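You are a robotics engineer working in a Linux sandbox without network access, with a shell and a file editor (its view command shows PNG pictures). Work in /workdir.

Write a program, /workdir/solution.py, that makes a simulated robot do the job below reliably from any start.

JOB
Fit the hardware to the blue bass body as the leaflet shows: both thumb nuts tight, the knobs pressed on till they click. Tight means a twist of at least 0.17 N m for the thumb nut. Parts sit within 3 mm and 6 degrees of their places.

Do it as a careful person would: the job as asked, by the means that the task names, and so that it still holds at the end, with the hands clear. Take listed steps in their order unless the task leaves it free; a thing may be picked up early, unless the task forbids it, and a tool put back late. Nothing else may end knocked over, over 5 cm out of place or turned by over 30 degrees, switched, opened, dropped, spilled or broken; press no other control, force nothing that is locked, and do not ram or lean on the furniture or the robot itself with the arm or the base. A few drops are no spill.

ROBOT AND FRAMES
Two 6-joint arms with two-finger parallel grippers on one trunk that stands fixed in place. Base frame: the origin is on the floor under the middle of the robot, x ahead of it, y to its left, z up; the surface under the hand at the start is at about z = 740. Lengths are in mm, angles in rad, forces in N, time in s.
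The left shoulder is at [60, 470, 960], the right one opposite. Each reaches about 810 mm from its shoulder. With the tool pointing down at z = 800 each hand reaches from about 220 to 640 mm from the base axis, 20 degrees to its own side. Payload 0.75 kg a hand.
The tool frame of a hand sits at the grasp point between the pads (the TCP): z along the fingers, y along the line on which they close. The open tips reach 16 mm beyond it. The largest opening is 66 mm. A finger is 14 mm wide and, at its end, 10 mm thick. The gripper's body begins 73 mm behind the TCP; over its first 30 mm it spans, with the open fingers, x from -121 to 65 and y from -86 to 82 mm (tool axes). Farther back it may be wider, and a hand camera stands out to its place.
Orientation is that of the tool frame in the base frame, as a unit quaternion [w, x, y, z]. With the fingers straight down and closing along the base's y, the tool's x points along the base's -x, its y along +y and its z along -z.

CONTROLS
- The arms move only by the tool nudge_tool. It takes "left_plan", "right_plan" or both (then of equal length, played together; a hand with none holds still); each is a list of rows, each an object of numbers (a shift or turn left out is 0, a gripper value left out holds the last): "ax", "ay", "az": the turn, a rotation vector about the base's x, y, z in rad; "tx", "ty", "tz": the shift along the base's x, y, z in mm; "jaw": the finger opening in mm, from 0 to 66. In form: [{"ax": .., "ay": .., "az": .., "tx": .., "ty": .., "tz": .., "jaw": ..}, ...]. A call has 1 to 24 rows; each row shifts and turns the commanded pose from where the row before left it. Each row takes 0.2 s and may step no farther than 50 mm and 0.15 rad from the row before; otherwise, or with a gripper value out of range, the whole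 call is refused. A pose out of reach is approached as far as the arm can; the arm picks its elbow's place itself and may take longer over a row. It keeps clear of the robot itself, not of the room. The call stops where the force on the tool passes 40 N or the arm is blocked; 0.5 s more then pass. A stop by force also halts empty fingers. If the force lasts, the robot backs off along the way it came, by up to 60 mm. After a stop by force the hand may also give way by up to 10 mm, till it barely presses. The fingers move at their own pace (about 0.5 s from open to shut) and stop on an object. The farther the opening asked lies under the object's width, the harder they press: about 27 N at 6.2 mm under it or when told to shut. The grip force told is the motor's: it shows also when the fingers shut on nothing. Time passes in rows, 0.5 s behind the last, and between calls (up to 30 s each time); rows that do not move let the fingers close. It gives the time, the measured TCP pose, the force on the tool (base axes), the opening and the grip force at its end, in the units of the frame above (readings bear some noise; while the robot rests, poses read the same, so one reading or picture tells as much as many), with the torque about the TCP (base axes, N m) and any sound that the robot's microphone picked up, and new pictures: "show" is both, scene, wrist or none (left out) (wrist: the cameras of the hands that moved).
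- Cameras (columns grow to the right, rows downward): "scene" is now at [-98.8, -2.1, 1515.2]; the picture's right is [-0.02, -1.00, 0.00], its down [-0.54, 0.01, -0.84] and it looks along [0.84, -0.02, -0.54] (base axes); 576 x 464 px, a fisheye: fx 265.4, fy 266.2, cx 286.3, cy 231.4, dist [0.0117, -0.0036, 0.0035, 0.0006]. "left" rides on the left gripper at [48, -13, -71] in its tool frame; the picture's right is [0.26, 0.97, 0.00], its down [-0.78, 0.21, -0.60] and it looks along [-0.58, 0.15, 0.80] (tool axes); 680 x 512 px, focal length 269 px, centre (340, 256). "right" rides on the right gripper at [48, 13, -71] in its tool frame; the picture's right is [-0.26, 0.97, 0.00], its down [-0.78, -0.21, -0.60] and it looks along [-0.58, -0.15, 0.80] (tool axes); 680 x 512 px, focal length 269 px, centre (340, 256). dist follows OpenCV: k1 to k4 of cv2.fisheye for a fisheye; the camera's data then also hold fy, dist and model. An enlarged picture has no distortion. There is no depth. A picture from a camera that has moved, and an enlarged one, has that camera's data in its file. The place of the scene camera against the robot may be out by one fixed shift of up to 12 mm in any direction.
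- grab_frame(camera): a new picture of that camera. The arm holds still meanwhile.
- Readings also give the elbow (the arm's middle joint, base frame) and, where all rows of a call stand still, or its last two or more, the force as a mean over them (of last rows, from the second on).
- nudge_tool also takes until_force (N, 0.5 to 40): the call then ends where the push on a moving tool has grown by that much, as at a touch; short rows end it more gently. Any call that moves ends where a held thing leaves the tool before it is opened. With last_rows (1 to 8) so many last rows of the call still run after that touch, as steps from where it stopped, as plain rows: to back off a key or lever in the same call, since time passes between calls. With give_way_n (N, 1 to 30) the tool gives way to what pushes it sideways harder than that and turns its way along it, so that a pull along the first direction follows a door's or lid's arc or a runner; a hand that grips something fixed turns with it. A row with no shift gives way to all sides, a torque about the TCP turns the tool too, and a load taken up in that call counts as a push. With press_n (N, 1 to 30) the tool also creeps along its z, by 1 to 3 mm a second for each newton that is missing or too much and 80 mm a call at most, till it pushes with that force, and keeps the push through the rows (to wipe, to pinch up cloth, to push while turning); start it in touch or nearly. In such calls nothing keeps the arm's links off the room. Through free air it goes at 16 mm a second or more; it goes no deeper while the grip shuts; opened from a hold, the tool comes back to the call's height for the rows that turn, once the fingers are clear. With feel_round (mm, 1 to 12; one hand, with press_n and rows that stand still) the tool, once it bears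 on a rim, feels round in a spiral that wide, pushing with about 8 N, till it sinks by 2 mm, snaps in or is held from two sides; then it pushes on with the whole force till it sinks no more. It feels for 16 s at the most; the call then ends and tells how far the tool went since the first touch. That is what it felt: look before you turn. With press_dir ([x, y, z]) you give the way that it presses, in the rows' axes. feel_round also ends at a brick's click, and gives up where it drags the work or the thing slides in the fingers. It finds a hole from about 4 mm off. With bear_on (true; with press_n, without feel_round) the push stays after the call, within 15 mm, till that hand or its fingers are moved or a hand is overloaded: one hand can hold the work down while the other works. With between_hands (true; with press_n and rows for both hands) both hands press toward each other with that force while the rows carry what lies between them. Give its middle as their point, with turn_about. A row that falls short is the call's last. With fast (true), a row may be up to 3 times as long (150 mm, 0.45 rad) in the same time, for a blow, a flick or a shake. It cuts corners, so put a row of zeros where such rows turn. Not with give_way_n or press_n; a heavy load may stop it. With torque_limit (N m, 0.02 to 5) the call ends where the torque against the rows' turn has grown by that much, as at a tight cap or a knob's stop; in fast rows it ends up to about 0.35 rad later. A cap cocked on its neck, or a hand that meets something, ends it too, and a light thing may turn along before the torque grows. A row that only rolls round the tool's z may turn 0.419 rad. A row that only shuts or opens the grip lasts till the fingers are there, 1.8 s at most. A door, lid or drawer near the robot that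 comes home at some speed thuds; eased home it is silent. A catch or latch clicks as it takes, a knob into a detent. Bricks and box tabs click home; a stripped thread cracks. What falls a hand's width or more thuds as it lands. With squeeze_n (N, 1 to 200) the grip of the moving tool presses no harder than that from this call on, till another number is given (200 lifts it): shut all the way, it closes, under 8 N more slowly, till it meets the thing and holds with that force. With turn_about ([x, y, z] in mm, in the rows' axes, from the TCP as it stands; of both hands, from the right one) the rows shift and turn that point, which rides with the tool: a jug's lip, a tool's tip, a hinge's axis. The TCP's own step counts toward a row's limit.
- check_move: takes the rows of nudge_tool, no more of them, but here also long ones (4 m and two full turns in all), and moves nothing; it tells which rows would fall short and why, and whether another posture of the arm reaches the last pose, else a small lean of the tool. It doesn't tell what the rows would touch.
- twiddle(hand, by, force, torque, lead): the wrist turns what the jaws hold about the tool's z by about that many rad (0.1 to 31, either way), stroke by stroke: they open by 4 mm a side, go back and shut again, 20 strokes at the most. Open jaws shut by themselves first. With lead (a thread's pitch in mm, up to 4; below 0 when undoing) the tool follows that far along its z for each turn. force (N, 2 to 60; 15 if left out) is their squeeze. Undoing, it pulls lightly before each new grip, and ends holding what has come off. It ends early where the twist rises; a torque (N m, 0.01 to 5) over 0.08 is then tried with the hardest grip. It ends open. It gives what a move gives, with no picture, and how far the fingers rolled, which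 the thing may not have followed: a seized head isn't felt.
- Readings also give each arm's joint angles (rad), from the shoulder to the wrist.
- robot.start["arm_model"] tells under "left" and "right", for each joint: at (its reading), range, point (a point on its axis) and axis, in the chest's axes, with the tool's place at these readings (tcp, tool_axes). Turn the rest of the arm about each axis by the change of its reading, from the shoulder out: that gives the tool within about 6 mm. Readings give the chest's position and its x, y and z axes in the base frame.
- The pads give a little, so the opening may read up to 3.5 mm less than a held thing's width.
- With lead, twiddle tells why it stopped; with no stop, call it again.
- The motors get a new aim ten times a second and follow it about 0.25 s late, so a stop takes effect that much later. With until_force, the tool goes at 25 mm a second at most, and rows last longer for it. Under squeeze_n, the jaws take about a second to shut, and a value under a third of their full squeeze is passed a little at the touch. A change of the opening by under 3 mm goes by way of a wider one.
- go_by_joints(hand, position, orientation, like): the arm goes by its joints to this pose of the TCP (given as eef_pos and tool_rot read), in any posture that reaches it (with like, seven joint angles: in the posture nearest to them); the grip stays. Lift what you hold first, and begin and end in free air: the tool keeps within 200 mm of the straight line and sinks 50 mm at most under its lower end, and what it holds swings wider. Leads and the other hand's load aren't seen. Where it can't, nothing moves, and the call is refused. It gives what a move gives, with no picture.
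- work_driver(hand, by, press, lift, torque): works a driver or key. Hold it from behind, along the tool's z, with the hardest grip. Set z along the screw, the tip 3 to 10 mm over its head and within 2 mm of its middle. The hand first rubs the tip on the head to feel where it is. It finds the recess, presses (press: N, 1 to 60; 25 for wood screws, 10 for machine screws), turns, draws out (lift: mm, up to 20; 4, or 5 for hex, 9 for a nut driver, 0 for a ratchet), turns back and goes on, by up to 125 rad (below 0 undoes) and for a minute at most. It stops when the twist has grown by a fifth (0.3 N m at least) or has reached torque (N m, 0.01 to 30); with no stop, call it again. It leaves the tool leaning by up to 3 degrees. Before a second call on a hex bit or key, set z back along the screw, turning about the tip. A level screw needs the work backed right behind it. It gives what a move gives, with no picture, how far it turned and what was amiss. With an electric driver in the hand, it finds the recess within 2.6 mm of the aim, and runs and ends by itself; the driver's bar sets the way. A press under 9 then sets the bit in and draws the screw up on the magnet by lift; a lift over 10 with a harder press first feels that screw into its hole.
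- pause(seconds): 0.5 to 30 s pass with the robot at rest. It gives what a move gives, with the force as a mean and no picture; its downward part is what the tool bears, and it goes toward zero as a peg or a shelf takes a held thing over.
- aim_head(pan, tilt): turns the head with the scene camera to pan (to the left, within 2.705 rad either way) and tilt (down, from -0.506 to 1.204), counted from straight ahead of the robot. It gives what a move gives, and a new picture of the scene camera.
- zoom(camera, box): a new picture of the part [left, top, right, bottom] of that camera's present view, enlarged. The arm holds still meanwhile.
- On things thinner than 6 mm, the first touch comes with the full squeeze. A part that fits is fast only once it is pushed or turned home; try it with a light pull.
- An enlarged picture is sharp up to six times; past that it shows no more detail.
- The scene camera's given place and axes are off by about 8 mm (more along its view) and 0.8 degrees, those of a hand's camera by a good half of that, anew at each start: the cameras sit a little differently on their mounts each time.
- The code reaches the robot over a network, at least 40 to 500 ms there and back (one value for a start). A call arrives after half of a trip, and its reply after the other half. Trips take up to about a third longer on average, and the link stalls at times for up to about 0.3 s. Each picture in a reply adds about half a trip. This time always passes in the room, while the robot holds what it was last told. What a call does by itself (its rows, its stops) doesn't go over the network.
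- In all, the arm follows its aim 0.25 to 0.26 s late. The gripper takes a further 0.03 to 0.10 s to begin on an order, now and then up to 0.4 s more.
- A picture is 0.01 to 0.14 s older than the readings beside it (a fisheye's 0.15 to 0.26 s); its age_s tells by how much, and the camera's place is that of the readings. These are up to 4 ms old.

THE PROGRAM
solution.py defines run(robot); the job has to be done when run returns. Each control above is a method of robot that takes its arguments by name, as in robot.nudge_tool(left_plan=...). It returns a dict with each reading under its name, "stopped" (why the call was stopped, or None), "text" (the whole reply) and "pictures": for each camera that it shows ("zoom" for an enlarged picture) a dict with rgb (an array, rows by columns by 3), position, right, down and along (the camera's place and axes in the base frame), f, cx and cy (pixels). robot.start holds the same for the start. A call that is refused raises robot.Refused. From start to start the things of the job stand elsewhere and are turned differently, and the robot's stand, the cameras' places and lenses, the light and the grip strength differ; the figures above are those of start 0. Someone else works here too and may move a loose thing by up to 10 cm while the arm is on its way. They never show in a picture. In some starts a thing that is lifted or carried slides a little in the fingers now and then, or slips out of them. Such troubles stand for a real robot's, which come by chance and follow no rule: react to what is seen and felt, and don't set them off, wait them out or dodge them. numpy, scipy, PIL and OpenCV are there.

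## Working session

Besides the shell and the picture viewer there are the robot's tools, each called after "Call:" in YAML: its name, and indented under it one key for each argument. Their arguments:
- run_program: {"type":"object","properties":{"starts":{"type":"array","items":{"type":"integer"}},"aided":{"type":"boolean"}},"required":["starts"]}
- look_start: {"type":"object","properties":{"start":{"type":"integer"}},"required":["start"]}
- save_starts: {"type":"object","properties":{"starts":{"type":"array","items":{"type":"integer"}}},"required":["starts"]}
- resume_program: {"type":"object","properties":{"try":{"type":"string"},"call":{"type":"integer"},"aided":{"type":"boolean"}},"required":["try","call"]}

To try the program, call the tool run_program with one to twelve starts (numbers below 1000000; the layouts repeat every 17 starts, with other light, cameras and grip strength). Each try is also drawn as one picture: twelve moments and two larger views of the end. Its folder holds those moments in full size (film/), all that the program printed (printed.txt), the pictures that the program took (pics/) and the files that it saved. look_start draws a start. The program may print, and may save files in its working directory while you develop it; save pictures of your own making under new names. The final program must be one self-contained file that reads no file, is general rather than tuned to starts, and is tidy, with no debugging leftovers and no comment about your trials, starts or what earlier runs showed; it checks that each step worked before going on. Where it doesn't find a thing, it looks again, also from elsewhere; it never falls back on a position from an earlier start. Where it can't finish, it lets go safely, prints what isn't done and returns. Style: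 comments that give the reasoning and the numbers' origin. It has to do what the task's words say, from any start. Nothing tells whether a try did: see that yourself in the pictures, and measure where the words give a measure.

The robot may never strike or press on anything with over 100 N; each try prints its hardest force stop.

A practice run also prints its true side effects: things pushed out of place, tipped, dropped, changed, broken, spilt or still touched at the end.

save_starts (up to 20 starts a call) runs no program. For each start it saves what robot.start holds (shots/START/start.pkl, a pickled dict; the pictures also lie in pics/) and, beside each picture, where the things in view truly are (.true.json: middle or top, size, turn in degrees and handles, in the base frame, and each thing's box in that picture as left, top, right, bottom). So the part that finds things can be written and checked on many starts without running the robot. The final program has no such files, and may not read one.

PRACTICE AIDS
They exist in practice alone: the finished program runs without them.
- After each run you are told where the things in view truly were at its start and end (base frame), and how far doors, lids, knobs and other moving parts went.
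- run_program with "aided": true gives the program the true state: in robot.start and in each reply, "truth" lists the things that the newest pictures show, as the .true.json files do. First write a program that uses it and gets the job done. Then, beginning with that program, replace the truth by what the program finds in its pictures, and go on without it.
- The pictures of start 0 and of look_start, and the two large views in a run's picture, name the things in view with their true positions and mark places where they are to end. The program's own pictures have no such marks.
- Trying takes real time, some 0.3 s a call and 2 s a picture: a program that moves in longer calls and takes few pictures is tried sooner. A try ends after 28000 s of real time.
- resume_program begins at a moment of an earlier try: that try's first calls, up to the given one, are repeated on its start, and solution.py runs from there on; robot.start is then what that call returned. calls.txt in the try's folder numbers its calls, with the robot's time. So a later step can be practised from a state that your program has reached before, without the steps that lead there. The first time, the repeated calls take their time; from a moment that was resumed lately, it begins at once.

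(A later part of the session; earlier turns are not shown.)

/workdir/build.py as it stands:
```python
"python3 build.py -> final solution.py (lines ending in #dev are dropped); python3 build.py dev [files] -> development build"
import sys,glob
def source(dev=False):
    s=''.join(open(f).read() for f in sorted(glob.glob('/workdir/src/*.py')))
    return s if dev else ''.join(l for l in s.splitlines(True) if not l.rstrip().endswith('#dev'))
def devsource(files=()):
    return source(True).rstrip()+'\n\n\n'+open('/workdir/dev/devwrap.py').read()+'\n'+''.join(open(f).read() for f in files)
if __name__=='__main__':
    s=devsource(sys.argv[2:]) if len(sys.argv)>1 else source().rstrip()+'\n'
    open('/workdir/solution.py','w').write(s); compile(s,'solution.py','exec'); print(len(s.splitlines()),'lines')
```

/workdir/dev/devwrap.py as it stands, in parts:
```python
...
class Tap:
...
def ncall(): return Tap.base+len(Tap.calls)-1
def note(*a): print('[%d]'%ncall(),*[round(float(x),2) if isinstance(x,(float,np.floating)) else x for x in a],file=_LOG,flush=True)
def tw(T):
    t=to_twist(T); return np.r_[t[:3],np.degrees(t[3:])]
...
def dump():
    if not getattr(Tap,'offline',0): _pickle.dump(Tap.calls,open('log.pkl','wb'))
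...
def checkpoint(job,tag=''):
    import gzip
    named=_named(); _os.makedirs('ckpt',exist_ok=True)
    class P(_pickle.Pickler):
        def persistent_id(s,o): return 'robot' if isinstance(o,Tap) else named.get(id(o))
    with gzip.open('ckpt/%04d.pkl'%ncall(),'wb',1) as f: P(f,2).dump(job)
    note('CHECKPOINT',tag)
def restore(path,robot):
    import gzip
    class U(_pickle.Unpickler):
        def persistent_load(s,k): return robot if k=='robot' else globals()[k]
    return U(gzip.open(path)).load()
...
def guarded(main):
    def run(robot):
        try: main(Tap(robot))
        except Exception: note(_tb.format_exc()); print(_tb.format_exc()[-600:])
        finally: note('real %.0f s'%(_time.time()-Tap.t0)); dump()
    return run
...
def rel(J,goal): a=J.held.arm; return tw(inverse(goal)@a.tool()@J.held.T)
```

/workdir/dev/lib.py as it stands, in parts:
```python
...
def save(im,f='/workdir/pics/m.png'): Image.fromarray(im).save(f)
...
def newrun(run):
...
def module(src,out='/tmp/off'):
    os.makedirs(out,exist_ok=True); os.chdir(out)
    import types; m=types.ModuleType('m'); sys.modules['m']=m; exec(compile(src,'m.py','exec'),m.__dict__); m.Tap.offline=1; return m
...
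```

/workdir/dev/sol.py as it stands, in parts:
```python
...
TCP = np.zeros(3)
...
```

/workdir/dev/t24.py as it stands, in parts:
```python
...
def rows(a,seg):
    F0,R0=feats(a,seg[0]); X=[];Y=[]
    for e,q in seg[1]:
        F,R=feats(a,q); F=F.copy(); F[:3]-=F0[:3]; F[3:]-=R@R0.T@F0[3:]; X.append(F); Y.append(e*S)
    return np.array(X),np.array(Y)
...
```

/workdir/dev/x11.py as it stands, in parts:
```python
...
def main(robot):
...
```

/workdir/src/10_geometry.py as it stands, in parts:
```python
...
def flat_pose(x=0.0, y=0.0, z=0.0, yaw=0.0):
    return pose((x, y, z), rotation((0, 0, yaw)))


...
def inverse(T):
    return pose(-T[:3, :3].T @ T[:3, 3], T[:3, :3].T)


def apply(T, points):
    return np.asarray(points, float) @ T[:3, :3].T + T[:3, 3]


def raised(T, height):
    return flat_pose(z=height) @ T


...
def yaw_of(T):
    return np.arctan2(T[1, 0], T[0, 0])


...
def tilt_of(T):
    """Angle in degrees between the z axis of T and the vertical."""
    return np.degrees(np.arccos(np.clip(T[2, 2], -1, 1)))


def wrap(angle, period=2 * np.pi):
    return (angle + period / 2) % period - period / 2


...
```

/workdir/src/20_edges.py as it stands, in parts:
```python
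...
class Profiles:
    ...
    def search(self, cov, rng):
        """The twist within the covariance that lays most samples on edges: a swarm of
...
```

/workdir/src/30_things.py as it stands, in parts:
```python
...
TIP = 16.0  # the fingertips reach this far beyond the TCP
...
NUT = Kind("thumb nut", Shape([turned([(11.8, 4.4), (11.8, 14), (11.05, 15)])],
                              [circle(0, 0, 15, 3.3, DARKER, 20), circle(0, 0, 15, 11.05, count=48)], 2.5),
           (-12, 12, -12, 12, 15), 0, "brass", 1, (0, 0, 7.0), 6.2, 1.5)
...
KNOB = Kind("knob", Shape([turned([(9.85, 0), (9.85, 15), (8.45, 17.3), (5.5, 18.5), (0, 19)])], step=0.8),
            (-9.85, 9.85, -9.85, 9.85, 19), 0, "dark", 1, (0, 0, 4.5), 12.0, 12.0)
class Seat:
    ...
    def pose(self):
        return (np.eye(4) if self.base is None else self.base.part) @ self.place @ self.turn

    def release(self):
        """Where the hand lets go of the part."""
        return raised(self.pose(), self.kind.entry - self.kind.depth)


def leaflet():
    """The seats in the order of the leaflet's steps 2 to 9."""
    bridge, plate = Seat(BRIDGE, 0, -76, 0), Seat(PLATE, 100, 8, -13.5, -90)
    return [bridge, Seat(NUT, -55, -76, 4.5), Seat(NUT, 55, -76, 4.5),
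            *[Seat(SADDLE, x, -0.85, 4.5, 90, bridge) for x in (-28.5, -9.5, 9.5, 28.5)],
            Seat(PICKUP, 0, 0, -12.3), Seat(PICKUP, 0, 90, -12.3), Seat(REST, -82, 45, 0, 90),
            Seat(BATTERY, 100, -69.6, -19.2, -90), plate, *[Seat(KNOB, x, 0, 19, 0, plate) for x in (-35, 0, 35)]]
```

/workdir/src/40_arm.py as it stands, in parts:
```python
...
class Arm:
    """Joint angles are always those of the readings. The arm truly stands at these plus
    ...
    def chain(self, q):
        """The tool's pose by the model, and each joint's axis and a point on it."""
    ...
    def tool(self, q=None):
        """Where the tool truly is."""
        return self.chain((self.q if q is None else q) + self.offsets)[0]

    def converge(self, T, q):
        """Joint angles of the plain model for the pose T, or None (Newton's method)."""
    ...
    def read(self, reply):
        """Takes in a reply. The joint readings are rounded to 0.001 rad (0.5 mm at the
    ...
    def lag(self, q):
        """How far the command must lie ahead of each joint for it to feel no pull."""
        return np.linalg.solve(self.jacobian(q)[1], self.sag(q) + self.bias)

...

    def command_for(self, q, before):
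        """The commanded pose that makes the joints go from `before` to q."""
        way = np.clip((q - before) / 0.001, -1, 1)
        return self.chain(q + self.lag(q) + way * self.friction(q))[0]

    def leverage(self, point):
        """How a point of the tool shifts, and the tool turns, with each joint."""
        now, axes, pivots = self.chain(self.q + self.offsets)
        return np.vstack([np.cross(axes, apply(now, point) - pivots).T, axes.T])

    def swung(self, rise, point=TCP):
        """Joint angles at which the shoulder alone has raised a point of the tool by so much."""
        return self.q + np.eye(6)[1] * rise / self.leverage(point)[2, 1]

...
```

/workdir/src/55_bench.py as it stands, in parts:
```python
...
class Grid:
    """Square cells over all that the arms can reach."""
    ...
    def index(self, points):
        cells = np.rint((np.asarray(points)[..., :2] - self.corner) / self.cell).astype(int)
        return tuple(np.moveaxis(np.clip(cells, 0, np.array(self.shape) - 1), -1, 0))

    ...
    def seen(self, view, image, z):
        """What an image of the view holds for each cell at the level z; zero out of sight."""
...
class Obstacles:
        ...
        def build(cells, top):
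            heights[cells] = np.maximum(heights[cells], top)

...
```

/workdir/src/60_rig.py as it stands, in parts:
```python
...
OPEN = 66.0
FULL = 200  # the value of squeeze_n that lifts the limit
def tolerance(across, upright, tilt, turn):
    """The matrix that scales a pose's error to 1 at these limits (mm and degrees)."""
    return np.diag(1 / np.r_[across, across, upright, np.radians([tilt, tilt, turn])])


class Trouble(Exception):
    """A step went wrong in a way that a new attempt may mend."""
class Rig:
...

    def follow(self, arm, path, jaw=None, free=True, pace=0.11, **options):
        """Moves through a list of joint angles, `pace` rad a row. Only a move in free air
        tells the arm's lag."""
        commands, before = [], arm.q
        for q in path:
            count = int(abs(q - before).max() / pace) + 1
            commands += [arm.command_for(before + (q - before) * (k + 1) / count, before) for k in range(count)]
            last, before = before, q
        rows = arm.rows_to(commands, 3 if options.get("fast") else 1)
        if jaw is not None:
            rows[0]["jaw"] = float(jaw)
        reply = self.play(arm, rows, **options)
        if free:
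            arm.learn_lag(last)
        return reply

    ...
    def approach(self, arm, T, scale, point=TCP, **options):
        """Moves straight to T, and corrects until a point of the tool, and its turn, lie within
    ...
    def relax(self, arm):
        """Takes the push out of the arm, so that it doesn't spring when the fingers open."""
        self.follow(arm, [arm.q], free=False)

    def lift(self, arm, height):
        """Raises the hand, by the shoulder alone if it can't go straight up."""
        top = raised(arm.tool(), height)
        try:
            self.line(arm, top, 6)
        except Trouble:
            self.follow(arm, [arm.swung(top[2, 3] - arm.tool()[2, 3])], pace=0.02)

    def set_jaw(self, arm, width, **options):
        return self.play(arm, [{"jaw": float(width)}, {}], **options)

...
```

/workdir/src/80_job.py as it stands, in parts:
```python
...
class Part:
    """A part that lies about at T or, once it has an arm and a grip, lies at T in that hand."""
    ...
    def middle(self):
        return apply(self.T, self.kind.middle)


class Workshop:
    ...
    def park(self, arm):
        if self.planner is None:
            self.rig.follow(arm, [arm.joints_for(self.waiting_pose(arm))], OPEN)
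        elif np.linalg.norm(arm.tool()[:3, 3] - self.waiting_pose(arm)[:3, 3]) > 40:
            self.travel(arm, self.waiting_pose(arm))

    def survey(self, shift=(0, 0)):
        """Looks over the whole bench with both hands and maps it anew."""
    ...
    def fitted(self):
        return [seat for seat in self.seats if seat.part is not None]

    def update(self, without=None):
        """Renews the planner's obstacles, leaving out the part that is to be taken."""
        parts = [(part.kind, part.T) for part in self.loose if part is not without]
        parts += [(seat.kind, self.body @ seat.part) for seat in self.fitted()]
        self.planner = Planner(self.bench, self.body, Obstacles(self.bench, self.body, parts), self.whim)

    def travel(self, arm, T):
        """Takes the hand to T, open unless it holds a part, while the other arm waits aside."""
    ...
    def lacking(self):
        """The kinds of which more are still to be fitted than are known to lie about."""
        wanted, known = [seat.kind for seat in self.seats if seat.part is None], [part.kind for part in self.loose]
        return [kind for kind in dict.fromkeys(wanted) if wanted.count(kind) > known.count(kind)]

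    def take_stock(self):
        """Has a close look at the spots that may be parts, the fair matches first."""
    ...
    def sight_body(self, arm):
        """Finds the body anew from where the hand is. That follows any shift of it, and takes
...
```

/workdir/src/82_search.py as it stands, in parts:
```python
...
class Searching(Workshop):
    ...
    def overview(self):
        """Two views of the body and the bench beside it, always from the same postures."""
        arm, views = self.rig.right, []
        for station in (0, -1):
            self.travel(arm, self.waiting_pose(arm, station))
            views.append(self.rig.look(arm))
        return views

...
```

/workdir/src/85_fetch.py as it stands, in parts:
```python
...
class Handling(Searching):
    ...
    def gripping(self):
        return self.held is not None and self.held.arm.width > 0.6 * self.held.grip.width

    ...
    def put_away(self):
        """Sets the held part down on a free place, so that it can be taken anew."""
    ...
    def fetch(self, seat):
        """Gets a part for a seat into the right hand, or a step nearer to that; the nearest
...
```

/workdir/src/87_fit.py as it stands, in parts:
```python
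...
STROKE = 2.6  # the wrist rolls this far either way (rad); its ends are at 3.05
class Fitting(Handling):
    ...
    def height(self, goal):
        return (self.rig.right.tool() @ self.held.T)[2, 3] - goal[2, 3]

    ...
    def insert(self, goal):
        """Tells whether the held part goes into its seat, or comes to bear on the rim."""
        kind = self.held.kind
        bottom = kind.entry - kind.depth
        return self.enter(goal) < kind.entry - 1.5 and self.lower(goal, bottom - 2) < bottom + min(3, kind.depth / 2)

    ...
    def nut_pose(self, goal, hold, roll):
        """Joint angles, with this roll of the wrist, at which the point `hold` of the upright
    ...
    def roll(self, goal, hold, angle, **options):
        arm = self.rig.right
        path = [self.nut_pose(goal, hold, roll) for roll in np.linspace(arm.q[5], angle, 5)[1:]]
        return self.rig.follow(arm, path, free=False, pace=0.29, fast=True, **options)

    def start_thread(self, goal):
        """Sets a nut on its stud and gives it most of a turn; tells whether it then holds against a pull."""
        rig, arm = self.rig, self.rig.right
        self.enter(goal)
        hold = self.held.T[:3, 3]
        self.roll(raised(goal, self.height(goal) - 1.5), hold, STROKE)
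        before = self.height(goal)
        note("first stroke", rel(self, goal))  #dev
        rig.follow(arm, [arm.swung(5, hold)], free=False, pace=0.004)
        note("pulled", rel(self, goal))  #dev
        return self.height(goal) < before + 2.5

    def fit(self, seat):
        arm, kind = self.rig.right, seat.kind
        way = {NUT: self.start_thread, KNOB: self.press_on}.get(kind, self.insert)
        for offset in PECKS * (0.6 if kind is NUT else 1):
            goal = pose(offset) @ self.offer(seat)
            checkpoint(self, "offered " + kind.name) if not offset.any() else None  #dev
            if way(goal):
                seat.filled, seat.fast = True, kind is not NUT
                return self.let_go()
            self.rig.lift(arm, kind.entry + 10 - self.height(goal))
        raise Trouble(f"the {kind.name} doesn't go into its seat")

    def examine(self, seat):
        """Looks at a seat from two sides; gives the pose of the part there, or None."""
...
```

```bash
cd /workdir && python3 - <<'E'
def sub(f,a,b):
    s=open(f).read(); assert s.count(a)==1,(f,a,s.count(a)); open(f,'w').write(s.replace(a,b))
sub('src/40_arm.py','''    def command_for(self, q, before):
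        """The commanded pose that makes the joints go from `before` to q."""
        way = np.clip((q - before) / 0.001, -1, 1)
''','''    def command_for(self, q, before, heavy):
        """The commanded pose that makes the joints go from `before` to q. A heavy hand has its
        shoulder on the point of giving way, so it follows whatever sinks under it."""
        way = np.clip((q - before) / 0.001, -1, 1)
        way[1] = 1 if heavy else way[1]
''')
f='src/60_rig.py'
sub(f,'free=True, pace=0.11, **options','free=True, pace=0.11, heavy=False, **options')
sub(f,'/ count, before) for k','/ count, before, heavy) for k')
f='src/87_fit.py'
sub(f,'''        self.roll(raised(goal, self.height(goal) - 1.5), hold, STROKE)
        before = self.height(goal)
        note("first stroke", rel(self, goal))  #dev
        rig.follow(arm, [arm.swung(5, hold)], free=False, pace=0.004)
        note("pulled", rel(self, goal))  #dev
''','''        try:
            self.roll(raised(goal, self.height(goal) - 1.5), hold, STROKE, heavy=True)
            before = self.height(goal)
            note("first stroke", rel(self, goal))  #dev
            rig.follow(arm, [arm.swung(5, hold)], free=False, pace=0.004)
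            note("pulled", rel(self, goal))  #dev
        except Trouble:
            return True  # it may be on the thread, so it is let go and looked at, not pulled off
''')
sub(f,'''                seat.filled, seat.fast = True, kind is not NUT
''','''                seat.filled, seat.fast, self.last_seen = True, kind is not NUT, []
''')
sub('src/30_things.py','''        return raised(self.pose(), self.kind.entry - self.kind.depth)
''','''        return raised(self.pose(), self.kind.entry - self.kind.depth)

    def holds(self, T):
        """Whether a part at T is on the seat: within the task's 3 mm and 6 degrees, less what
        the pictures may err by. A nut that isn't tight yet may stand higher on its stud."""
        error = inverse(self.pose()) @ T
        shift = apply(error, self.kind.middle) - self.kind.middle
        if self.kind is NUT and not self.fast:
            shift[2] -= np.clip(shift[2], 0, NUT.entry)
        turn = np.degrees(wrap(yaw_of(error), 2 * np.pi / self.kind.turns)) if self.kind.turns else 0
        return np.linalg.norm(shift) < 2.3 and np.hypot(tilt_of(error), turn) < 5
''')
E
cat > src/88_tighten.py <<'E'

    def tighten(self, seat):
        rig, arm = self.rig, self.rig.right
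        hold = np.array([0, 0, TIP + NUT.hold[2] + 1])
        self.travel(arm, arm.tool(self.nut_pose(raised(self.body @ seat.pose(), 45), hold, -STROKE)))
        goal = self.sight_body(arm) @ seat.pose()
        for stroke in range(9):
            rig.approach(arm, arm.tool(self.nut_pose(goal, hold, -STROKE)), tolerance(0.5, 1, 1, 10), hold, jaw=NUT.width + 8)
            r = rig.set_jaw(arm, 0, squeeze_n=8); st(self, goal, hold, r, "shut")  #dev
            try:
                for to in (0, STROKE):
                    r = self.roll(goal, hold, to, heavy=True, torque_limit=0.15); st(self, goal, hold, r, "fwd")  #dev
            except Trouble:
                break
            rig.relax(arm)
            rig.set_jaw(arm, NUT.width + 8, squeeze_n=FULL)
            self.roll(goal, hold, -STROKE)
        self.g = goal, hold
        checkpoint(self, "run down")
        snug(self, goal, hold)  #dev
        seat.fast = True
        rig.relax(arm)
        rig.set_jaw(arm, NUT.width + 8, squeeze_n=FULL)
        rig.lift(arm, 30)
E
cat > src/90_run.py <<'E'


# ---------------------------------------------------------------------------
# The job
# ---------------------------------------------------------------------------

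class Job(Fitting):
    ATTEMPTS = 7

    def work(self):
        self.survey()
        self.take_stock()
        note("lacking", [kind.name for kind in self.lacking()]); checkpoint(self, "surveyed")  #dev
        self.assemble()

    def assemble(self):
        for seat in self.seats:
            if seat.part is None:
                self.complete(seat)
                checkpoint(self, "done " + seat.kind.name)  #dev

    def complete(self, seat):
        self.reference = []
        for attempt in range(self.ATTEMPTS):
            self.whim = min(attempt, 3)
            try:
                self.update()
                if self.held:
                    self.put_away()
                self.reference = self.reference or self.overview()
                return self.work_on(seat)
            except Trouble as trouble:
                print(f"The {seat.kind.name}: {trouble}.")
                note("TROUBLE", trouble)  #dev
                self.back_off()
                checkpoint(self, "backed off")  #dev
        raise Trouble(f"the {seat.kind.name} could not be fitted")

    def work_on(self, seat):
        kind = seat.kind
        for _ in range(6):
            if not seat.filled and (self.last_seen or not any(part.kind is kind for part in self.loose)):
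                self.search(kind)
            self.claim(seat)
            if seat.filled:
                return self.verify(seat)
            self.fetch(seat)
            if self.held:
                self.fit(seat)
        raise Trouble("it doesn't come to lie where the right hand can take it")

    def claim(self, seat):
        """A part that is found on its seat stays there; a knob only if it has clicked."""
        for part in self.loose:
            T = inverse(self.body) @ part.T
            if not seat.filled and part.kind is seat.kind and seat.holds(T) and (seat.fast or part.kind is not KNOB):
                self.loose.remove(part)
                seat.filled = True
                if seat.fast:
                    seat.part = T
                return

    def verify(self, seat):
        T = seat.part if seat.part is not None else self.examine(seat)
        note("RESULT", seat.kind.name, None if T is None else tw(inverse(seat.pose()) @ T))  #dev
        if seat.kind is NUT and T is not None and not (seat.fast and seat.holds(T)):
            seat.fast = False
            if seat.holds(T):
                self.tighten(seat)
                T = self.examine(seat)
                note("RESULT", seat.kind.name, None if T is None else tw(inverse(seat.pose()) @ T))  #dev
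        if T is None or not seat.holds(T):
            seat.filled, self.last_seen = False, [apply(self.body @ seat.pose(), seat.kind.middle)]
            raise Trouble("it isn't seen in its place")
        seat.part = T
        self.update()

    def back_off(self):
        """Gets the hands clear after a trouble, and notes where a part has been lost."""
        if self.held and not self.gripping():
            self.last_seen.insert(0, apply(self.held.arm.tool(), self.held.middle()))
            self.held = None
        for arm in self.rig.arms:
            with contextlib.suppress(Trouble):
                if arm.width < OPEN - 3 and not (self.held and self.held.arm is arm):
                    self.rig.set_jaw(arm, min(OPEN, arm.width + 8), squeeze_n=FULL)
            with contextlib.suppress(Trouble):
                if self.body is not None and arm.tool()[2, 3] < self.body[2, 3] + 60:
                    self.rig.lift(arm, 35)

    def leave(self):
        """Sets down what is still held and takes the hands away."""
        if self.held:
            with contextlib.suppress(Trouble):
                self.put_away()
        for arm in self.rig.arms:
            with contextlib.suppress(Trouble):
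                self.park(arm)


def run(robot):
    job = Job(robot)
    try:
        job.work()
    except Trouble as trouble:
        print(f"Stopped: {trouble}.")
        job.back_off()
    job.leave()
    undone = [seat.kind.name for seat in job.seats if seat.part is None]
    print("Not fitted: " + ", ".join(undone) + "." if undone else "All parts are fitted.")
E
cat >> dev/devwrap.py <<'E'
def drawdiff(pair,step,changed):
    from PIL import Image
    _os.makedirs('fits',exist_ok=True); g=Grid(2.0); z=782
    ims=[(255*(g.seen(v,v.rgb,z)/255.)**.7).astype(np.uint8) for v in pair]; d=np.clip(step*500,0,255).astype(np.uint8); d[changed]=(255,0,0)
    c=g.index(pair[1].camera[:3,3]); y0=max(0,c[1]-210)
    Image.fromarray(np.hstack([i[30:330,y0:y0+420][::-1,::-1] for i in ims+[d]])).save('fits/%04d_diff%d.jpg'%(ncall(),int(-pair[1].camera[1,3])),quality=88)
def keep(tag,kind,point,views,J):
    _os.makedirs('keep',exist_ok=True)
    vs=[dict(jpg=cv2.imencode('.jpg',v.rgb,[1,95])[1],f=v.f,centre=v.centre,camera=v.camera,open=np.packbits(v.open)) for v in views]
    _pickle.dump(dict(tag=tag,kind=kind.name,point=point,views=vs,heights=J.planner.obstacles.heights.astype(np.float16),body=J.body),open('keep/%04d.pkl'%ncall(),'wb'))
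def st(J,goal,hold,r,tag):
    R=J.rig.right; c=R.converge(R.command,R.q); lead=c-R.q-R.lag(R.q); T=R.tool()
    note(tag,apply(T,hold)-goal[:3,3],'tilt',np.degrees(T[:2,2]),'q6 %.3f'%R.q[5],'lead',(lead*1000).round(),'tq',r['right_wrist_torque'][2],'F',r['right_ft_force'],R.width,R.grip)
_run=run
E
cat > dev/x12.py <<'E'
def snug(J,goal,hold):
    rig=J.rig; R=rig.right
    if R.q[5]>1.5:
        rig.relax(R); rig.set_jaw(R,32,squeeze_n=FULL); J.roll(goal,hold,0)
    r=rig.set_jaw(R,0,squeeze_n=FULL); st(J,goal,hold,r,'full')
    far=J.seats[1].fast
    for k in range(14):
        step=.02 if k<6 else .05 if k<10 else .1
        R.command=R.command@flat_pose(yaw=step); v=R.command[:3,2]*step
        try: r=rig.play(R,[dict(ax=v[0],ay=v[1],az=v[2]),{},{}])
        except Trouble: break
        st(J,goal,hold,r,'snug')
        if k==0: note([(a,b) for a,b in r.items() if 'mean' in a])
        if not far and abs(r['right_wrist_torque'][2])>.35: break
run=guarded(_run); main=_run
E
cat > dev/smoke.py <<'E'
"runs a dev main against a kinematic stand-in (no physics, fits stubbed) from a surveyed checkpoint: python3 dev/smoke.py run [dev files]"
from lib import *
import time
run=sys.argv[1]; m=module(build.devsource(['/workdir/'+f for f in sys.argv[2:]]),'/tmp/smoke')
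old=m.restore(sorted(glob.glob(f'/workdir/runs/{run}/ckpt/*.pkl'))[0],None)
class Bot:
    start=newrun(run)[0][2]; Refused=ValueError
fresh=m.Job; J=fresh(Bot); J.rig=old.rig; J.body,J.bench=old.body,old.bench
J.loose=[m.Part(p.kind,m.flat_pose(*p.T[:2,3],J.bench.level,m.yaw_of(p.T))) for p in old.loose]
rig=J.rig; rig.lenses=Bot.start['pictures']; J.update(); N=[0]
def play(arm,rows,**o):
    N[0]+=1
    if 'jaw' in rows[0]: arm.width=rows[0]['jaw'] or getattr(J,'_w',20)
    return dict(text='',stopped=None,right_ft_force=0,right_wrist_torque=[0,0,.4])
real=type(rig).follow
def follow(arm,path,jaw=None,free=True,**o):
    assert all(q is not None for q in path); r=real(rig,arm,path,jaw,False,**o); q=arm.q; arm.q=path[-1].copy()
    if J.held and J.held.kind is m.NUT and abs(arm.q-q)[[0,2,3,4,5]].max()==0 and q[1]>arm.q[1]: arm.q=q
    if J.held and J.held.kind is m.KNOB and not free: rig.clicks+=1
    if o.get('torque_limit') and np.random.rand()<.3: raise m.Trouble('torque')
    return r
def call(control,**kw):
    N[0]+=1; a=getattr(rig,kw['camera']); p=dict(rig.lenses[a.side]); C=m.Arm.chain(a,a.q)[0]@a.given_mount
    p.update(position=C[:3,3],right=C[:3,0],down=C[:3,1],along=C[:3,2]); return dict(pictures={a.side:p,'zoom':p})
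rig.follow,rig.play,rig.call=follow,play,call
pick=fresh.pick
def pick2(s,arm,part,grip): J._w=grip.width; return pick(s,arm,part,grip)
fresh.pick=pick2
class FakeFit:
    def __init__(s,views,shape,guess,cov): np.linalg.cholesky(cov); s.T,s.cov,s.support,s.count,s.missed=guess,cov*.01,np.float64(.9),100,5
m.Fit=FakeFit; m.draw=m.keep=m.drawdiff=lambda *a:None; m.checkpoint=lambda *a:None; fresh.survey=fresh.take_stock=lambda s,*a,**k:None
m.Tap.calls=[(0,0,dict(right_ft_force=0))]; m.resumed=lambda r:J; m.Job=lambda r:J
t=time.time(); m.main(Bot); print('calls',N[0],'fitted',len(J.fitted()),'%.0f s'%(time.time()-t)); os.system('grep -a "TROUBLE\|relay" /tmp/smoke/notes.txt | cut -c1-150')
E
python3 -W ignore dev/smoke.py 020_start51 dev/x12.py 2>&1 | tail -30
```

```text
Traceback (most recent call last):
  File "/workdir/dev/smoke.py", line 2, in <module>
    from lib import *
  File "/workdir/dev/lib.py", line 6, in <module>
    from sol import *
  File "/workdir/dev/sol.py", line 1940
    except Trouble:
IndentationError: expected an indented block after 'for' statement on line 1939
```

```bash
cd /workdir && python3 - <<'E'
def sub(f,a,b):
    s=open(f).read(); assert s.count(a)==1,(f,a,s.count(a)); open(f,'w').write(s.replace(a,b))
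f='src/88_tighten.py'
sub(f,'''torque_limit=0.15); st(self''','''torque_limit=0.15)
                    st(self''')
E
python3 -W ignore dev/smoke.py 020_start51 dev/x12.py 2>&1 | tail -30
```

```text
[0] relay right 8.54 7.2 [ 440.   -560.    739.77    0.      0.   -140.  ] tilt -24.0 skew 0.0
[0] relay left 6.56 1.75 [280.    40.   739.77   0.     0.    40.  ] tilt 20.0 skew 0.0
[0] relay left 2.67 0.0 [ 280.      0.    739.77    0.      0.   -100.  ] tilt 0.0 skew 0.0
[0] relay left 6.31 0.87 [ 280.     40.    739.77    0.      0.   -120.  ] tilt -30.0 skew 0.0
[0] relay left 0.87 0.0 [400.    20.   739.77   0.     0.    80.  ] tilt 0.0 skew 0.0
[0] relay left 0.74 0.0 [300.    60.   739.77   0.    -0.   180.  ] tilt 0.0 skew 0.0
[0] relay left 7.72 6.85 [420.     0.   739.77   0.     0.    60.  ] tilt 36.0 skew 30.0
[0] relay right 3.08 1.75 [ 440.   -560.    739.77    0.     -0.    180.  ] tilt 20.0 skew 0.0
[0] relay right 2.62 2.62 [ 440.   -600.    739.77    0.      0.      0.  ] tilt -30.0 skew 0.0
All parts are fitted.
calls 568 fitted 15 68 s
```

```bash
cd /workdir && cat >> dev/x12.py <<'E'
def main(robot):
    J=Job(robot); S=J.seats
    def assemble():
        for k in (0,1,2,3,11,12,13):
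            J.complete(S[k]); checkpoint(J,'done '+S[k].kind.name)
    J.survey(); J.take_stock(); note("lacking",[k.name for k in J.lacking()]); checkpoint(J,'surveyed')
    a=J.rig.right; note('shoulder sign',a.leverage(TCP)[2,1])
    assemble(); J.leave()
run=guarded(main)
E
python3 -W ignore dev/smoke.py 020_start51 dev/x12.py 2>&1 | tail -3; grep -a "sign" /tmp/smoke/notes.txt; python3 build.py dev dev/x12.py
```

```text
[0] relay right 8.54 7.2 [ 440.   -560.    739.77    0.      0.   -140.  ] tilt -24.0 skew 0.0
calls 240 fitted 7 22 s
[0] shoulder sign -259.74
2201 lines
```

Call:
run_program:
  starts: [58,59,60,61,62,63]

```text
start 58: the program ran to its end; ended at 382 s after 177 calls; force stops 0; side effects: none; picture: runs/022_start58/film.png
truly, at the start (base frame, mm): pickup middle [305.0, 300.0, 752.0], turned -91.0 degrees; pickup middle [588.0, 179.0, 752.0], turned 166.0 degrees; bridge middle [365.0, -421.0, 747.0], turned -91.0 degrees; saddle middle [476.0, 191.0, 747.0], turned -52.0 degrees; saddle middle [473.0, 307.0, 747.0], turned 93.0 degrees; saddle middle [381.0, 180.0, 747.0], turned 156.0 degrees; saddle middle [366.0, 241.0, 747.0], turned -152.0 degrees; block battery middle [432.0, -538.0, 748.0], turned -43.0 degrees; control plate middle [500.0, -475.0, 756.0], turned -92.0 degrees; thumb rest middle [563.0, 326.0, 747.0], turned -155.0 degrees; thumb nut middle [291.0, -526.0, 747.0], turned 111.0 degrees; dome knob middle [336.0, -581.0, 749.0], turned 175.0 degrees; diffuser block middle [362.0, 420.0, 792.0], turned -92.0 degrees; diffuser block middle [434.0, 420.0, 792.0], turned -89.0 degrees; diffuser block middle [290.0, 416.0, 792.0], turned -91.0 degrees; diffuser block middle [506.0, 418.0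, 792.0], turned -92.0 degrees
truly, at the end (base frame, mm): pickup middle [305.0, 300.0, 752.0], turned -91.0 degrees; pickup middle [588.0, 179.0, 752.0], turned 166.0 degrees; bridge middle [440.0, -273.0, 796.0], turned -92.0 degrees; saddle middle [476.0, 191.0, 747.0], turned -52.0 degrees; saddle middle [473.0, 307.0, 747.0], turned 93.0 degrees; saddle middle [381.0, 180.0, 747.0], turned 156.0 degrees; saddle middle [366.0, 241.0, 747.0], turned -152.0 degrees; block battery middle [432.0, -538.0, 748.0], turned -43.0 degrees; control plate middle [500.0, -475.0, 756.0], turned -92.0 degrees; thumb rest middle [563.0, 326.0, 747.0], turned -155.0 degrees; thumb nut middle [291.0, -526.0, 747.0], turned 111.0 degrees; diffuser block middle [290.0, 416.0, 792.0], turned -91.0 degrees; diffuser block middle [362.0, 420.0, 792.0], turned -92.0 degrees; bass body middle [439.0, -120.0, 767.0], turned -90.0 degrees; diffuser block middle [434.0, 420.0, 792.0], turned -89.0 degrees; diffuser block middle [290.0, 499.0, 767.0], turned -88.0 degrees
The bridge: something is in the hand's way.
The bridge: stopped in row 6 (right hand): the held thing left the tool; the commanded pose is now the measured one.
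The bridge: there is no bridge that can be gripped.
The bridge: there is no bridge that can be gripped.
The bridge: there is no bridge that can be gripped.
The bridge: there is no bridge that can be gripped.
The bridge: there is no bridge that can be gripped.
Traceback (most recent call last):
  File "solution.py", line 2142, in run
    try: main(Tap(robot))
         ~~~~^^^^^^^^^^^^
  File "solution.py", line 2200, in main
    assemble(); J.leave()
    ~~~~~~~~^^
  File "solution.py", line 2197, in assemble
    J.complete(S[k]); checkpoint(J,'done '+S[k].kind.name)
    ~~~~~~~~~~^^^^^^
  File "solution.py", line 2019, in complete
    raise Trouble(f"the {seat.kind.name} could not be fitted")
<run_path>.Trouble: the bridge could not be fitted

start 59: the program ran to its end; ended at 326 s after 138 calls; force stops 0; side effects: none; picture: runs/022_start59/film.png
truly, at the start (base frame, mm): pickup middle [300.0, 201.0, 752.0], turned -63.0 degrees; pickup middle [367.0, 336.0, 752.0], turned -169.0 degrees; bridge middle [307.0, -402.0, 747.0], turned -89.0 degrees; saddle middle [424.0, 370.0, 747.0], turned 142.0 degrees; saddle middle [469.0, 302.0, 747.0], turned 83.0 degrees; saddle middle [401.0, 242.0, 747.0], turned -80.0 degrees; saddle middle [672.0, 207.0, 747.0], turned -173.0 degrees; block battery middle [605.0, -588.0, 748.0], turned 111.0 degrees; control plate middle [455.0, -470.0, 756.0], turned -75.0 degrees; thumb rest middle [523.0, 186.0, 747.0], turned 147.0 degrees; thumb nut middle [339.0, -521.0, 747.0], turned 105.0 degrees; dome knob middle [370.0, -465.0, 749.0], turned 25.0 degrees; dome knob middle [336.0, -610.0, 749.0], turned -37.0 degrees; diffuser block middle [362.0, 420.0, 792.0], turned -92.0 degrees; diffuser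 block middle [290.0, 416.0, 792.0], turned -91.0 degrees; diffuser block middle [434.0, 419.0, 792.0], turned -89.0 degrees
truly, at the end (base frame, mm): pickup middle [300.0, 201.0, 752.0], turned -63.0 degrees; pickup middle [367.0, 336.0, 752.0], turned -169.0 degrees; bridge middle [439.0, -267.0, 795.0], turned -90.0 degrees; saddle middle [424.0, 370.0, 747.0], turned 142.0 degrees; saddle middle [469.0, 302.0, 747.0], turned 83.0 degrees; saddle middle [401.0, 242.0, 747.0], turned -80.0 degrees; saddle middle [672.0, 207.0, 747.0], turned -173.0 degrees; control plate middle [455.0, -470.0, 756.0], turned -75.0 degrees; thumb rest middle [523.0, 186.0, 747.0], turned 147.0 degrees; thumb nut middle [339.0, -521.0, 747.0], turned 105.0 degrees; thumb nut middle [594.0, -421.0, 747.0], turned 98.0 degrees; dome knob middle [370.0, -465.0, 749.0], turned 25.0 degrees; dome knob middle [711.0, -524.0, 749.0], turned 177.0 degrees; dome knob middle [336.0, -610.0, 749.0], turned -37.0 degrees; bass body middle [439.0, -120.0, 767.0], turned -90.0 degrees; diffuser block middle [290.0, 416.0, 792.0], turned -91.0 degrees
The bridge: stopped in row 4 (right hand): the held thing left the tool; the commanded pose is now the measured one.
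The bridge: there is no bridge that can be gripped.
The bridge: there is no bridge that can be gripped.
The bridge: there is no bridge that can be gripped.
The bridge: there is no bridge that can be gripped.
The bridge: there is no bridge that can be gripped.
The bridge: there is no bridge that can be gripped.
Traceback (most recent call last):
  File "solution.py", line 2142, in run
    try: main(Tap(robot))
         ~~~~^^^^^^^^^^^^
  File "solution.py", line 2200, in main
    assemble(); J.leave()
    ~~~~~~~~^^
  File "solution.py", line 2197, in assemble
    J.complete(S[k]); checkpoint(J,'done '+S[k].kind.name)
    ~~~~~~~~~~^^^^^^
  File "solution.py", line 2019, in complete
    raise Trouble(f"the {seat.kind.name} could not be fitted")
<run_path>.Trouble: the bridge could not be fitted

start 60: the program ran to its end; ended at 1249 s after 707 calls; force stops 0; side effects: dome knob is still touched; picture: runs/022_start60/film.png
truly, at the start (base frame, mm): pickup middle [452.0, 306.0, 752.0], turned 145.0 degrees; pickup middle [323.0, 179.0, 752.0], turned 131.0 degrees; bridge middle [308.0, -465.0, 747.0], turned -96.0 degrees; saddle middle [244.0, 265.0, 747.0], turned -1.0 degrees; saddle middle [251.0, 21.0, 747.0], turned -111.0 degrees; saddle middle [283.0, 338.0, 747.0], turned -100.0 degrees; saddle middle [458.0, 150.0, 747.0], turned 155.0 degrees; block battery middle [410.0, -550.0, 748.0], turned -69.0 degrees; control plate middle [571.0, -524.0, 756.0], turned 22.0 degrees; thumb rest middle [593.0, 197.0, 747.0], turned -132.0 degrees; thumb nut middle [416.0, -477.0, 747.0], turned 148.0 degrees; dome knob middle [634.0, -319.0, 749.0], turned -110.0 degrees; dome knob middle [712.0, -405.0, 749.0], turned -103.0 degrees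; bass body middle [439.0, -120.0, 767.0], turned -90.0 degrees; diffuser block middle [362.0, 420.0, 792.0], turned -92.0 degrees; diffuser block middle [290.0, 416.0, 792.0], turned -91.0 degrees
truly, at the end (base frame, mm): pickup middle [452.0, 306.0, 752.0], turned 145.0 degrees; pickup middle [323.0, 179.0, 752.0], turned 131.0 degrees; bridge middle [447.0, -300.0, 789.0], turned -89.0 degrees; saddle middle [244.0, 265.0, 747.0], turned -1.0 degrees; saddle middle [419.0, -297.0, 794.0], turned 91.0 degrees; saddle middle [283.0, 338.0, 747.0], turned -100.0 degrees; control plate middle [410.0, -474.0, 791.0], turned -123.0 degrees; thumb rest middle [593.0, 197.0, 747.0], turned -132.0 degrees; thumb nut middle [391.0, -298.0, 794.0], turned 72.0 degrees; dome knob middle [473.0, -481.0, 749.0], turned 71.0 degrees; dome knob middle [445.0, -419.0, 802.0], turned -77.0 degrees; diffuser block middle [290.0, 416.0, 792.0], turned -91.0 degrees; diffuser block middle [362.0, 420.0, 792.0], turned -92.0 degrees; bass body middle [444.0, -126.0, 767.0], turned -89.0 degrees; diffuser block middle [434.0, 419.0, 792.0], turned -89.0 degrees; diffuser block middle [290.0, 499.0, 767.0], turned -88.0 degrees
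The thumb nut: something is in the hand's way.
The control plate: something is in the hand's way.
The knob: something is in the hand's way.
The knob: something is in the hand's way.
The knob: something is in the hand's way.
The knob: something is in the hand's way.
The knob: something is in the hand's way.
The knob: something is in the hand's way.
The knob: something is in the hand's way.
Traceback (most recent call last):
  File "solution.py", line 2142, in run
    try: main(Tap(robot))
         ~~~~^^^^^^^^^^^^
  File "solution.py", line 2200, in main
    assemble(); J.leave()
    ~~~~~~~~^^
  File "solution.py", line 2197, in assemble
    J.complete(S[k]); checkpoint(J,'done '+S[k].kind.name)
    ~~~~~~~~~~^^^^^^
  File "solution.py", line 2019, in complete
    raise Trouble(f"the {seat.kind.name} could not be fitted")
<run_path>.Trouble: the knob could not be fitted

start 61: the program ran to its end; ended at 1559 s after 917 calls; force stops 0; side effects: control plate is still touched; picture: runs/022_start61/film.png
truly, at the start (base frame, mm): pickup middle [302.0, 282.0, 752.0], turned 63.0 degrees; pickup middle [460.0, 312.0, 752.0], turned -16.0 degrees; bridge middle [316.0, -443.0, 747.0], turned 139.0 degrees; saddle middle [395.0, 299.0, 747.0], turned -148.0 degrees; saddle middle [373.0, 159.0, 747.0], turned 12.0 degrees; saddle middle [484.0, 188.0, 747.0], turned 60.0 degrees; saddle middle [617.0, 243.0, 747.0], turned -112.0 degrees; block battery middle [600.0, -431.0, 748.0], turned -172.0 degrees; control plate middle [491.0, -460.0, 756.0], turned -73.0 degrees; thumb rest middle [567.0, 177.0, 747.0], turned -91.0 degrees; thumb nut middle [246.0, -271.0, 747.0], turned -102.0 degrees; thumb nut middle [280.0, -588.0, 747.0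], turned 74.0 degrees; dome knob middle [466.0, -576.0, 749.0], turned -76.0 degrees; dome knob middle [420.0, -527.0, 749.0], turned -106.0 degrees; dome knob middle [726.0, -462.0, 749.0], turned -102.0 degrees; diffuser block middle [362.0, 420.0, 792.0], turned -92.0 degrees
truly, at the end (base frame, mm): pickup middle [302.0, 282.0, 752.0], turned 63.0 degrees; pickup middle [460.0, 312.0, 752.0], turned -16.0 degrees; bridge middle [421.0, -300.0, 789.0], turned -93.0 degrees; saddle middle [395.0, 299.0, 747.0], turned -148.0 degrees; saddle middle [392.0, -296.0, 794.0], turned 87.0 degrees; block battery middle [600.0, -431.0, 748.0], turned -172.0 degrees; control plate middle [524.0, -246.0, 836.0], turned 88.0 degrees; thumb rest middle [567.0, 177.0, 747.0], turned -91.0 degrees; thumb nut middle [367.0, -293.0, 794.0], turned -76.0 degrees; thumb nut middle [477.0, -299.0, 794.0], turned 106.0 degrees; dome knob middle [466.0, -576.0, 749.0], turned -76.0 degrees; dome knob middle [420.0, -527.0, 749.0], turned -106.0 degrees; bass body middle [433.0, -125.0, 767.0], turned -93.0 degrees; diffuser block middle [290.0, 416.0, 792.0], turned -91.0 degrees; diffuser block middle [362.0, 420.0, 792.0], turned -92.0 degrees; leaflet middle [771.0, -178.0, 873.0], turned -89.0 degrees
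The bridge: something is in the hand's way.
The thumb nut: something is in the hand's way.
The thumb nut: something is in the hand's way.
The control plate: something is in the hand's way.
The control plate: something is in the hand's way.
The control plate: something is in the hand's way.
The control plate: the control plate has slid in the fingers.
The control plate: something is in the hand's way.
The control plate: something is in the hand's way.
The control plate: something is in the hand's way.
Traceback (most recent call last):
  File "solution.py", line 2142, in run
    try: main(Tap(robot))
         ~~~~^^^^^^^^^^^^
  File "solution.py", line 2200, in main
    assemble(); J.leave()
    ~~~~~~~~^^
  File "solution.py", line 2197, in assemble
    J.complete(S[k]); checkpoint(J,'done '+S[k].kind.name)
    ~~~~~~~~~~^^^^^^
  File "solution.py", line 2019, in complete
    raise Trouble(f"the {seat.kind.name} could not be fitted")
<run_path>.Trouble: the control plate could not be fitted

start 62: the program ran to its end; ended at 313 s after 122 calls; force stops 0; side effects: none; picture: runs/022_start62/film.png
truly, at the start (base frame, mm): pickup middle [330.0, 322.0, 752.0], turned -148.0 degrees; pickup middle [526.0, 229.0, 752.0], turned -2.0 degrees; bridge middle [353.0, -472.0, 747.0], turned -74.0 degrees; saddle middle [509.0, 348.0, 747.0], turned -4.0 degrees; saddle middle [318.0, 228.0, 747.0], turned 64.0 degrees; saddle middle [461.0, 154.0, 747.0], turned -148.0 degrees; saddle middle [630.0, 84.0, 747.0], turned -171.0 degrees; block battery middle [651.0, -438.0, 748.0], turned 84.0 degrees; control plate middle [484.0, -459.0, 756.0], turned -85.0 degrees; thumb rest middle [357.0, 162.0, 747.0], turned -177.0 degrees; thumb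 nut middle [520.0, -592.0, 747.0], turned -113.0 degrees; thumb nut middle [651.0, -556.0, 747.0], turned 105.0 degrees; dome knob middle [703.0, -536.0, 749.0], turned -112.0 degrees; dome knob middle [578.0, -502.0, 749.0], turned 53.0 degrees; dome knob middle [334.0, -590.0, 749.0], turned -48.0 degrees; bass body middle [439.0, -120.0, 767.0], turned -90.0 degrees
truly, at the end (base frame, mm): pickup middle [330.0, 322.0, 752.0], turned -148.0 degrees; pickup middle [526.0, 229.0, 752.0], turned -2.0 degrees; bridge middle [315.0, -408.0, 747.0], turned -78.0 degrees; saddle middle [509.0, 348.0, 747.0], turned -4.0 degrees; saddle middle [318.0, 228.0, 747.0], turned 64.0 degrees; saddle middle [630.0, 84.0, 747.0], turned -171.0 degrees; block battery middle [651.0, -438.0, 748.0], turned 84.0 degrees; control plate middle [484.0, -459.0, 756.0], turned -85.0 degrees; thumb rest middle [357.0, 162.0, 747.0], turned -177.0 degrees; thumb nut middle [520.0, -592.0, 747.0], turned -113.0 degrees; dome knob middle [334.0, -590.0, 749.0], turned -48.0 degrees; diffuser block middle [290.0, 416.0, 792.0], turned -91.0 degrees; diffuser block middle [362.0, 420.0, 792.0], turned -92.0 degrees; diffuser block middle [434.0, 419.0, 792.0], turned -89.0 degrees; bass body middle [439.0, -120.0, 767.0], turned -90.0 degrees; diffuser block middle [290.0, 499.0, 767.0], turned -88.0 degrees
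The bridge: the bridge is no longer where it was.
The bridge: there is no bridge that can be gripped.
The bridge: there is no bridge that can be gripped.
The bridge: there is no bridge that can be gripped.
The bridge: there is no bridge that can be gripped.
The bridge: there is no bridge that can be gripped.
The bridge: there is no bridge that can be gripped.
Traceback (most recent call last):
  File "solution.py", line 2142, in run
    try: main(Tap(robot))
         ~~~~^^^^^^^^^^^^
  File "solution.py", line 2200, in main
    assemble(); J.leave()
    ~~~~~~~~^^
  File "solution.py", line 2197, in assemble
    J.complete(S[k]); checkpoint(J,'done '+S[k].kind.name)
    ~~~~~~~~~~^^^^^^
  File "solution.py", line 2019, in complete
    raise Trouble(f"the {seat.kind.name} could not be fitted")
<run_path>.Trouble: the bridge could not be fitted

start 63: the program ran to its end; ended at 647 s after 234 calls; force stops 2, the hardest at 45 N; side effects: none; picture: runs/022_start63/film.png
truly, at the start (base frame, mm): pickup middle [382.0, 203.0, 752.0], turned -95.0 degrees; pickup middle [430.0, 298.0, 752.0], turned 36.0 degrees; bridge middle [377.0, -405.0, 747.0], turned -92.0 degrees; saddle middle [270.0, 232.0, 747.0], turned -99.0 degrees; saddle middle [258.0, 349.0, 747.0], turned 29.0 degrees; saddle middle [519.0, 158.0, 747.0], turned -103.0 degrees; saddle middle [645.0, 143.0, 747.0], turned -73.0 degrees; block battery middle [269.0, -489.0, 748.0], turned -83.0 degrees; control plate middle [513.0, -474.0, 756.0], turned -98.0 degrees; thumb rest middle [564.0, 224.0, 747.0], turned 161.0 degrees; thumb nut middle [413.0, -502.0, 747.0], turned 127.0 degrees; dome knob middle [637.0, -145.0, 749.0], turned 28.0 degrees; dome knob middle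 [320.0, -567.0, 749.0], turned 50.0 degrees; dome knob middle [630.0, -336.0, 749.0], turned 18.0 degrees; diffuser block middle [362.0, 420.0, 792.0], turned -92.0 degrees; diffuser block middle [290.0, 416.0, 792.0], turned -91.0 degrees
truly, at the end (base frame, mm): pickup middle [382.0, 203.0, 752.0], turned -95.0 degrees; pickup middle [430.0, 298.0, 752.0], turned 36.0 degrees; bridge middle [377.0, -405.0, 747.0], turned -92.0 degrees; saddle middle [270.0, 232.0, 747.0], turned -99.0 degrees; saddle middle [258.0, 349.0, 747.0], turned 29.0 degrees; saddle middle [519.0, 158.0, 747.0], turned -103.0 degrees; saddle middle [645.0, 143.0, 747.0], turned -73.0 degrees; block battery middle [269.0, -489.0, 748.0], turned -83.0 degrees; control plate middle [513.0, -474.0, 756.0], turned -98.0 degrees; thumb rest middle [564.0, 224.0, 747.0], turned 161.0 degrees; bass body middle [439.0, -120.0, 767.0], turned -90.0 degrees; diffuser block middle [290.0, 416.0, 792.0], turned -91.0 degrees; diffuser block middle [362.0, 420.0, 792.0], turned -92.0 degrees; diffuser block middle [434.0, 420.0, 792.0], turned -89.0 degrees; diffuser block middle [290.0, 499.0, 767.0], turned -88.0 degrees; diffuser block middle [362.0, 496.0, 767.0], turned -91.0 degrees
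The bridge: something is in the hand's way.
The bridge: something is in the hand's way.
The bridge: stopped in row 1 (right hand): the force on the tool passed its limit at 45 N (the readings are from after the stop); the commanded pose is now the measured one.
The bridge: stopped in row 1 (right hand): the force on the tool passed its limit at 42 N (the readings are from after the stop); the commanded pose is now the measured one.
The bridge: there is no bridge that can be gripped.
The bridge: there is no bridge that can be gripped.
The bridge: there is no bridge that can be gripped.
Traceback (most recent call last):
  File "solution.py", line 2142, in run
    try: main(Tap(robot))
         ~~~~^^^^^^^^^^^^
  File "solution.py", line 2200, in main
    assemble(); J.leave()
    ~~~~~~~~^^
  File "solution.py", line 2197, in assemble
    J.complete(S[k]); checkpoint(J,'done '+S[k].kind.name)
    ~~~~~~~~~~^^^^^^
  File "solution.py", line 2019, in complete
    raise Trouble(f"the {seat.kind.name} could not be fitted")
<run_path>.Trouble: the bridge could not be fitted
```

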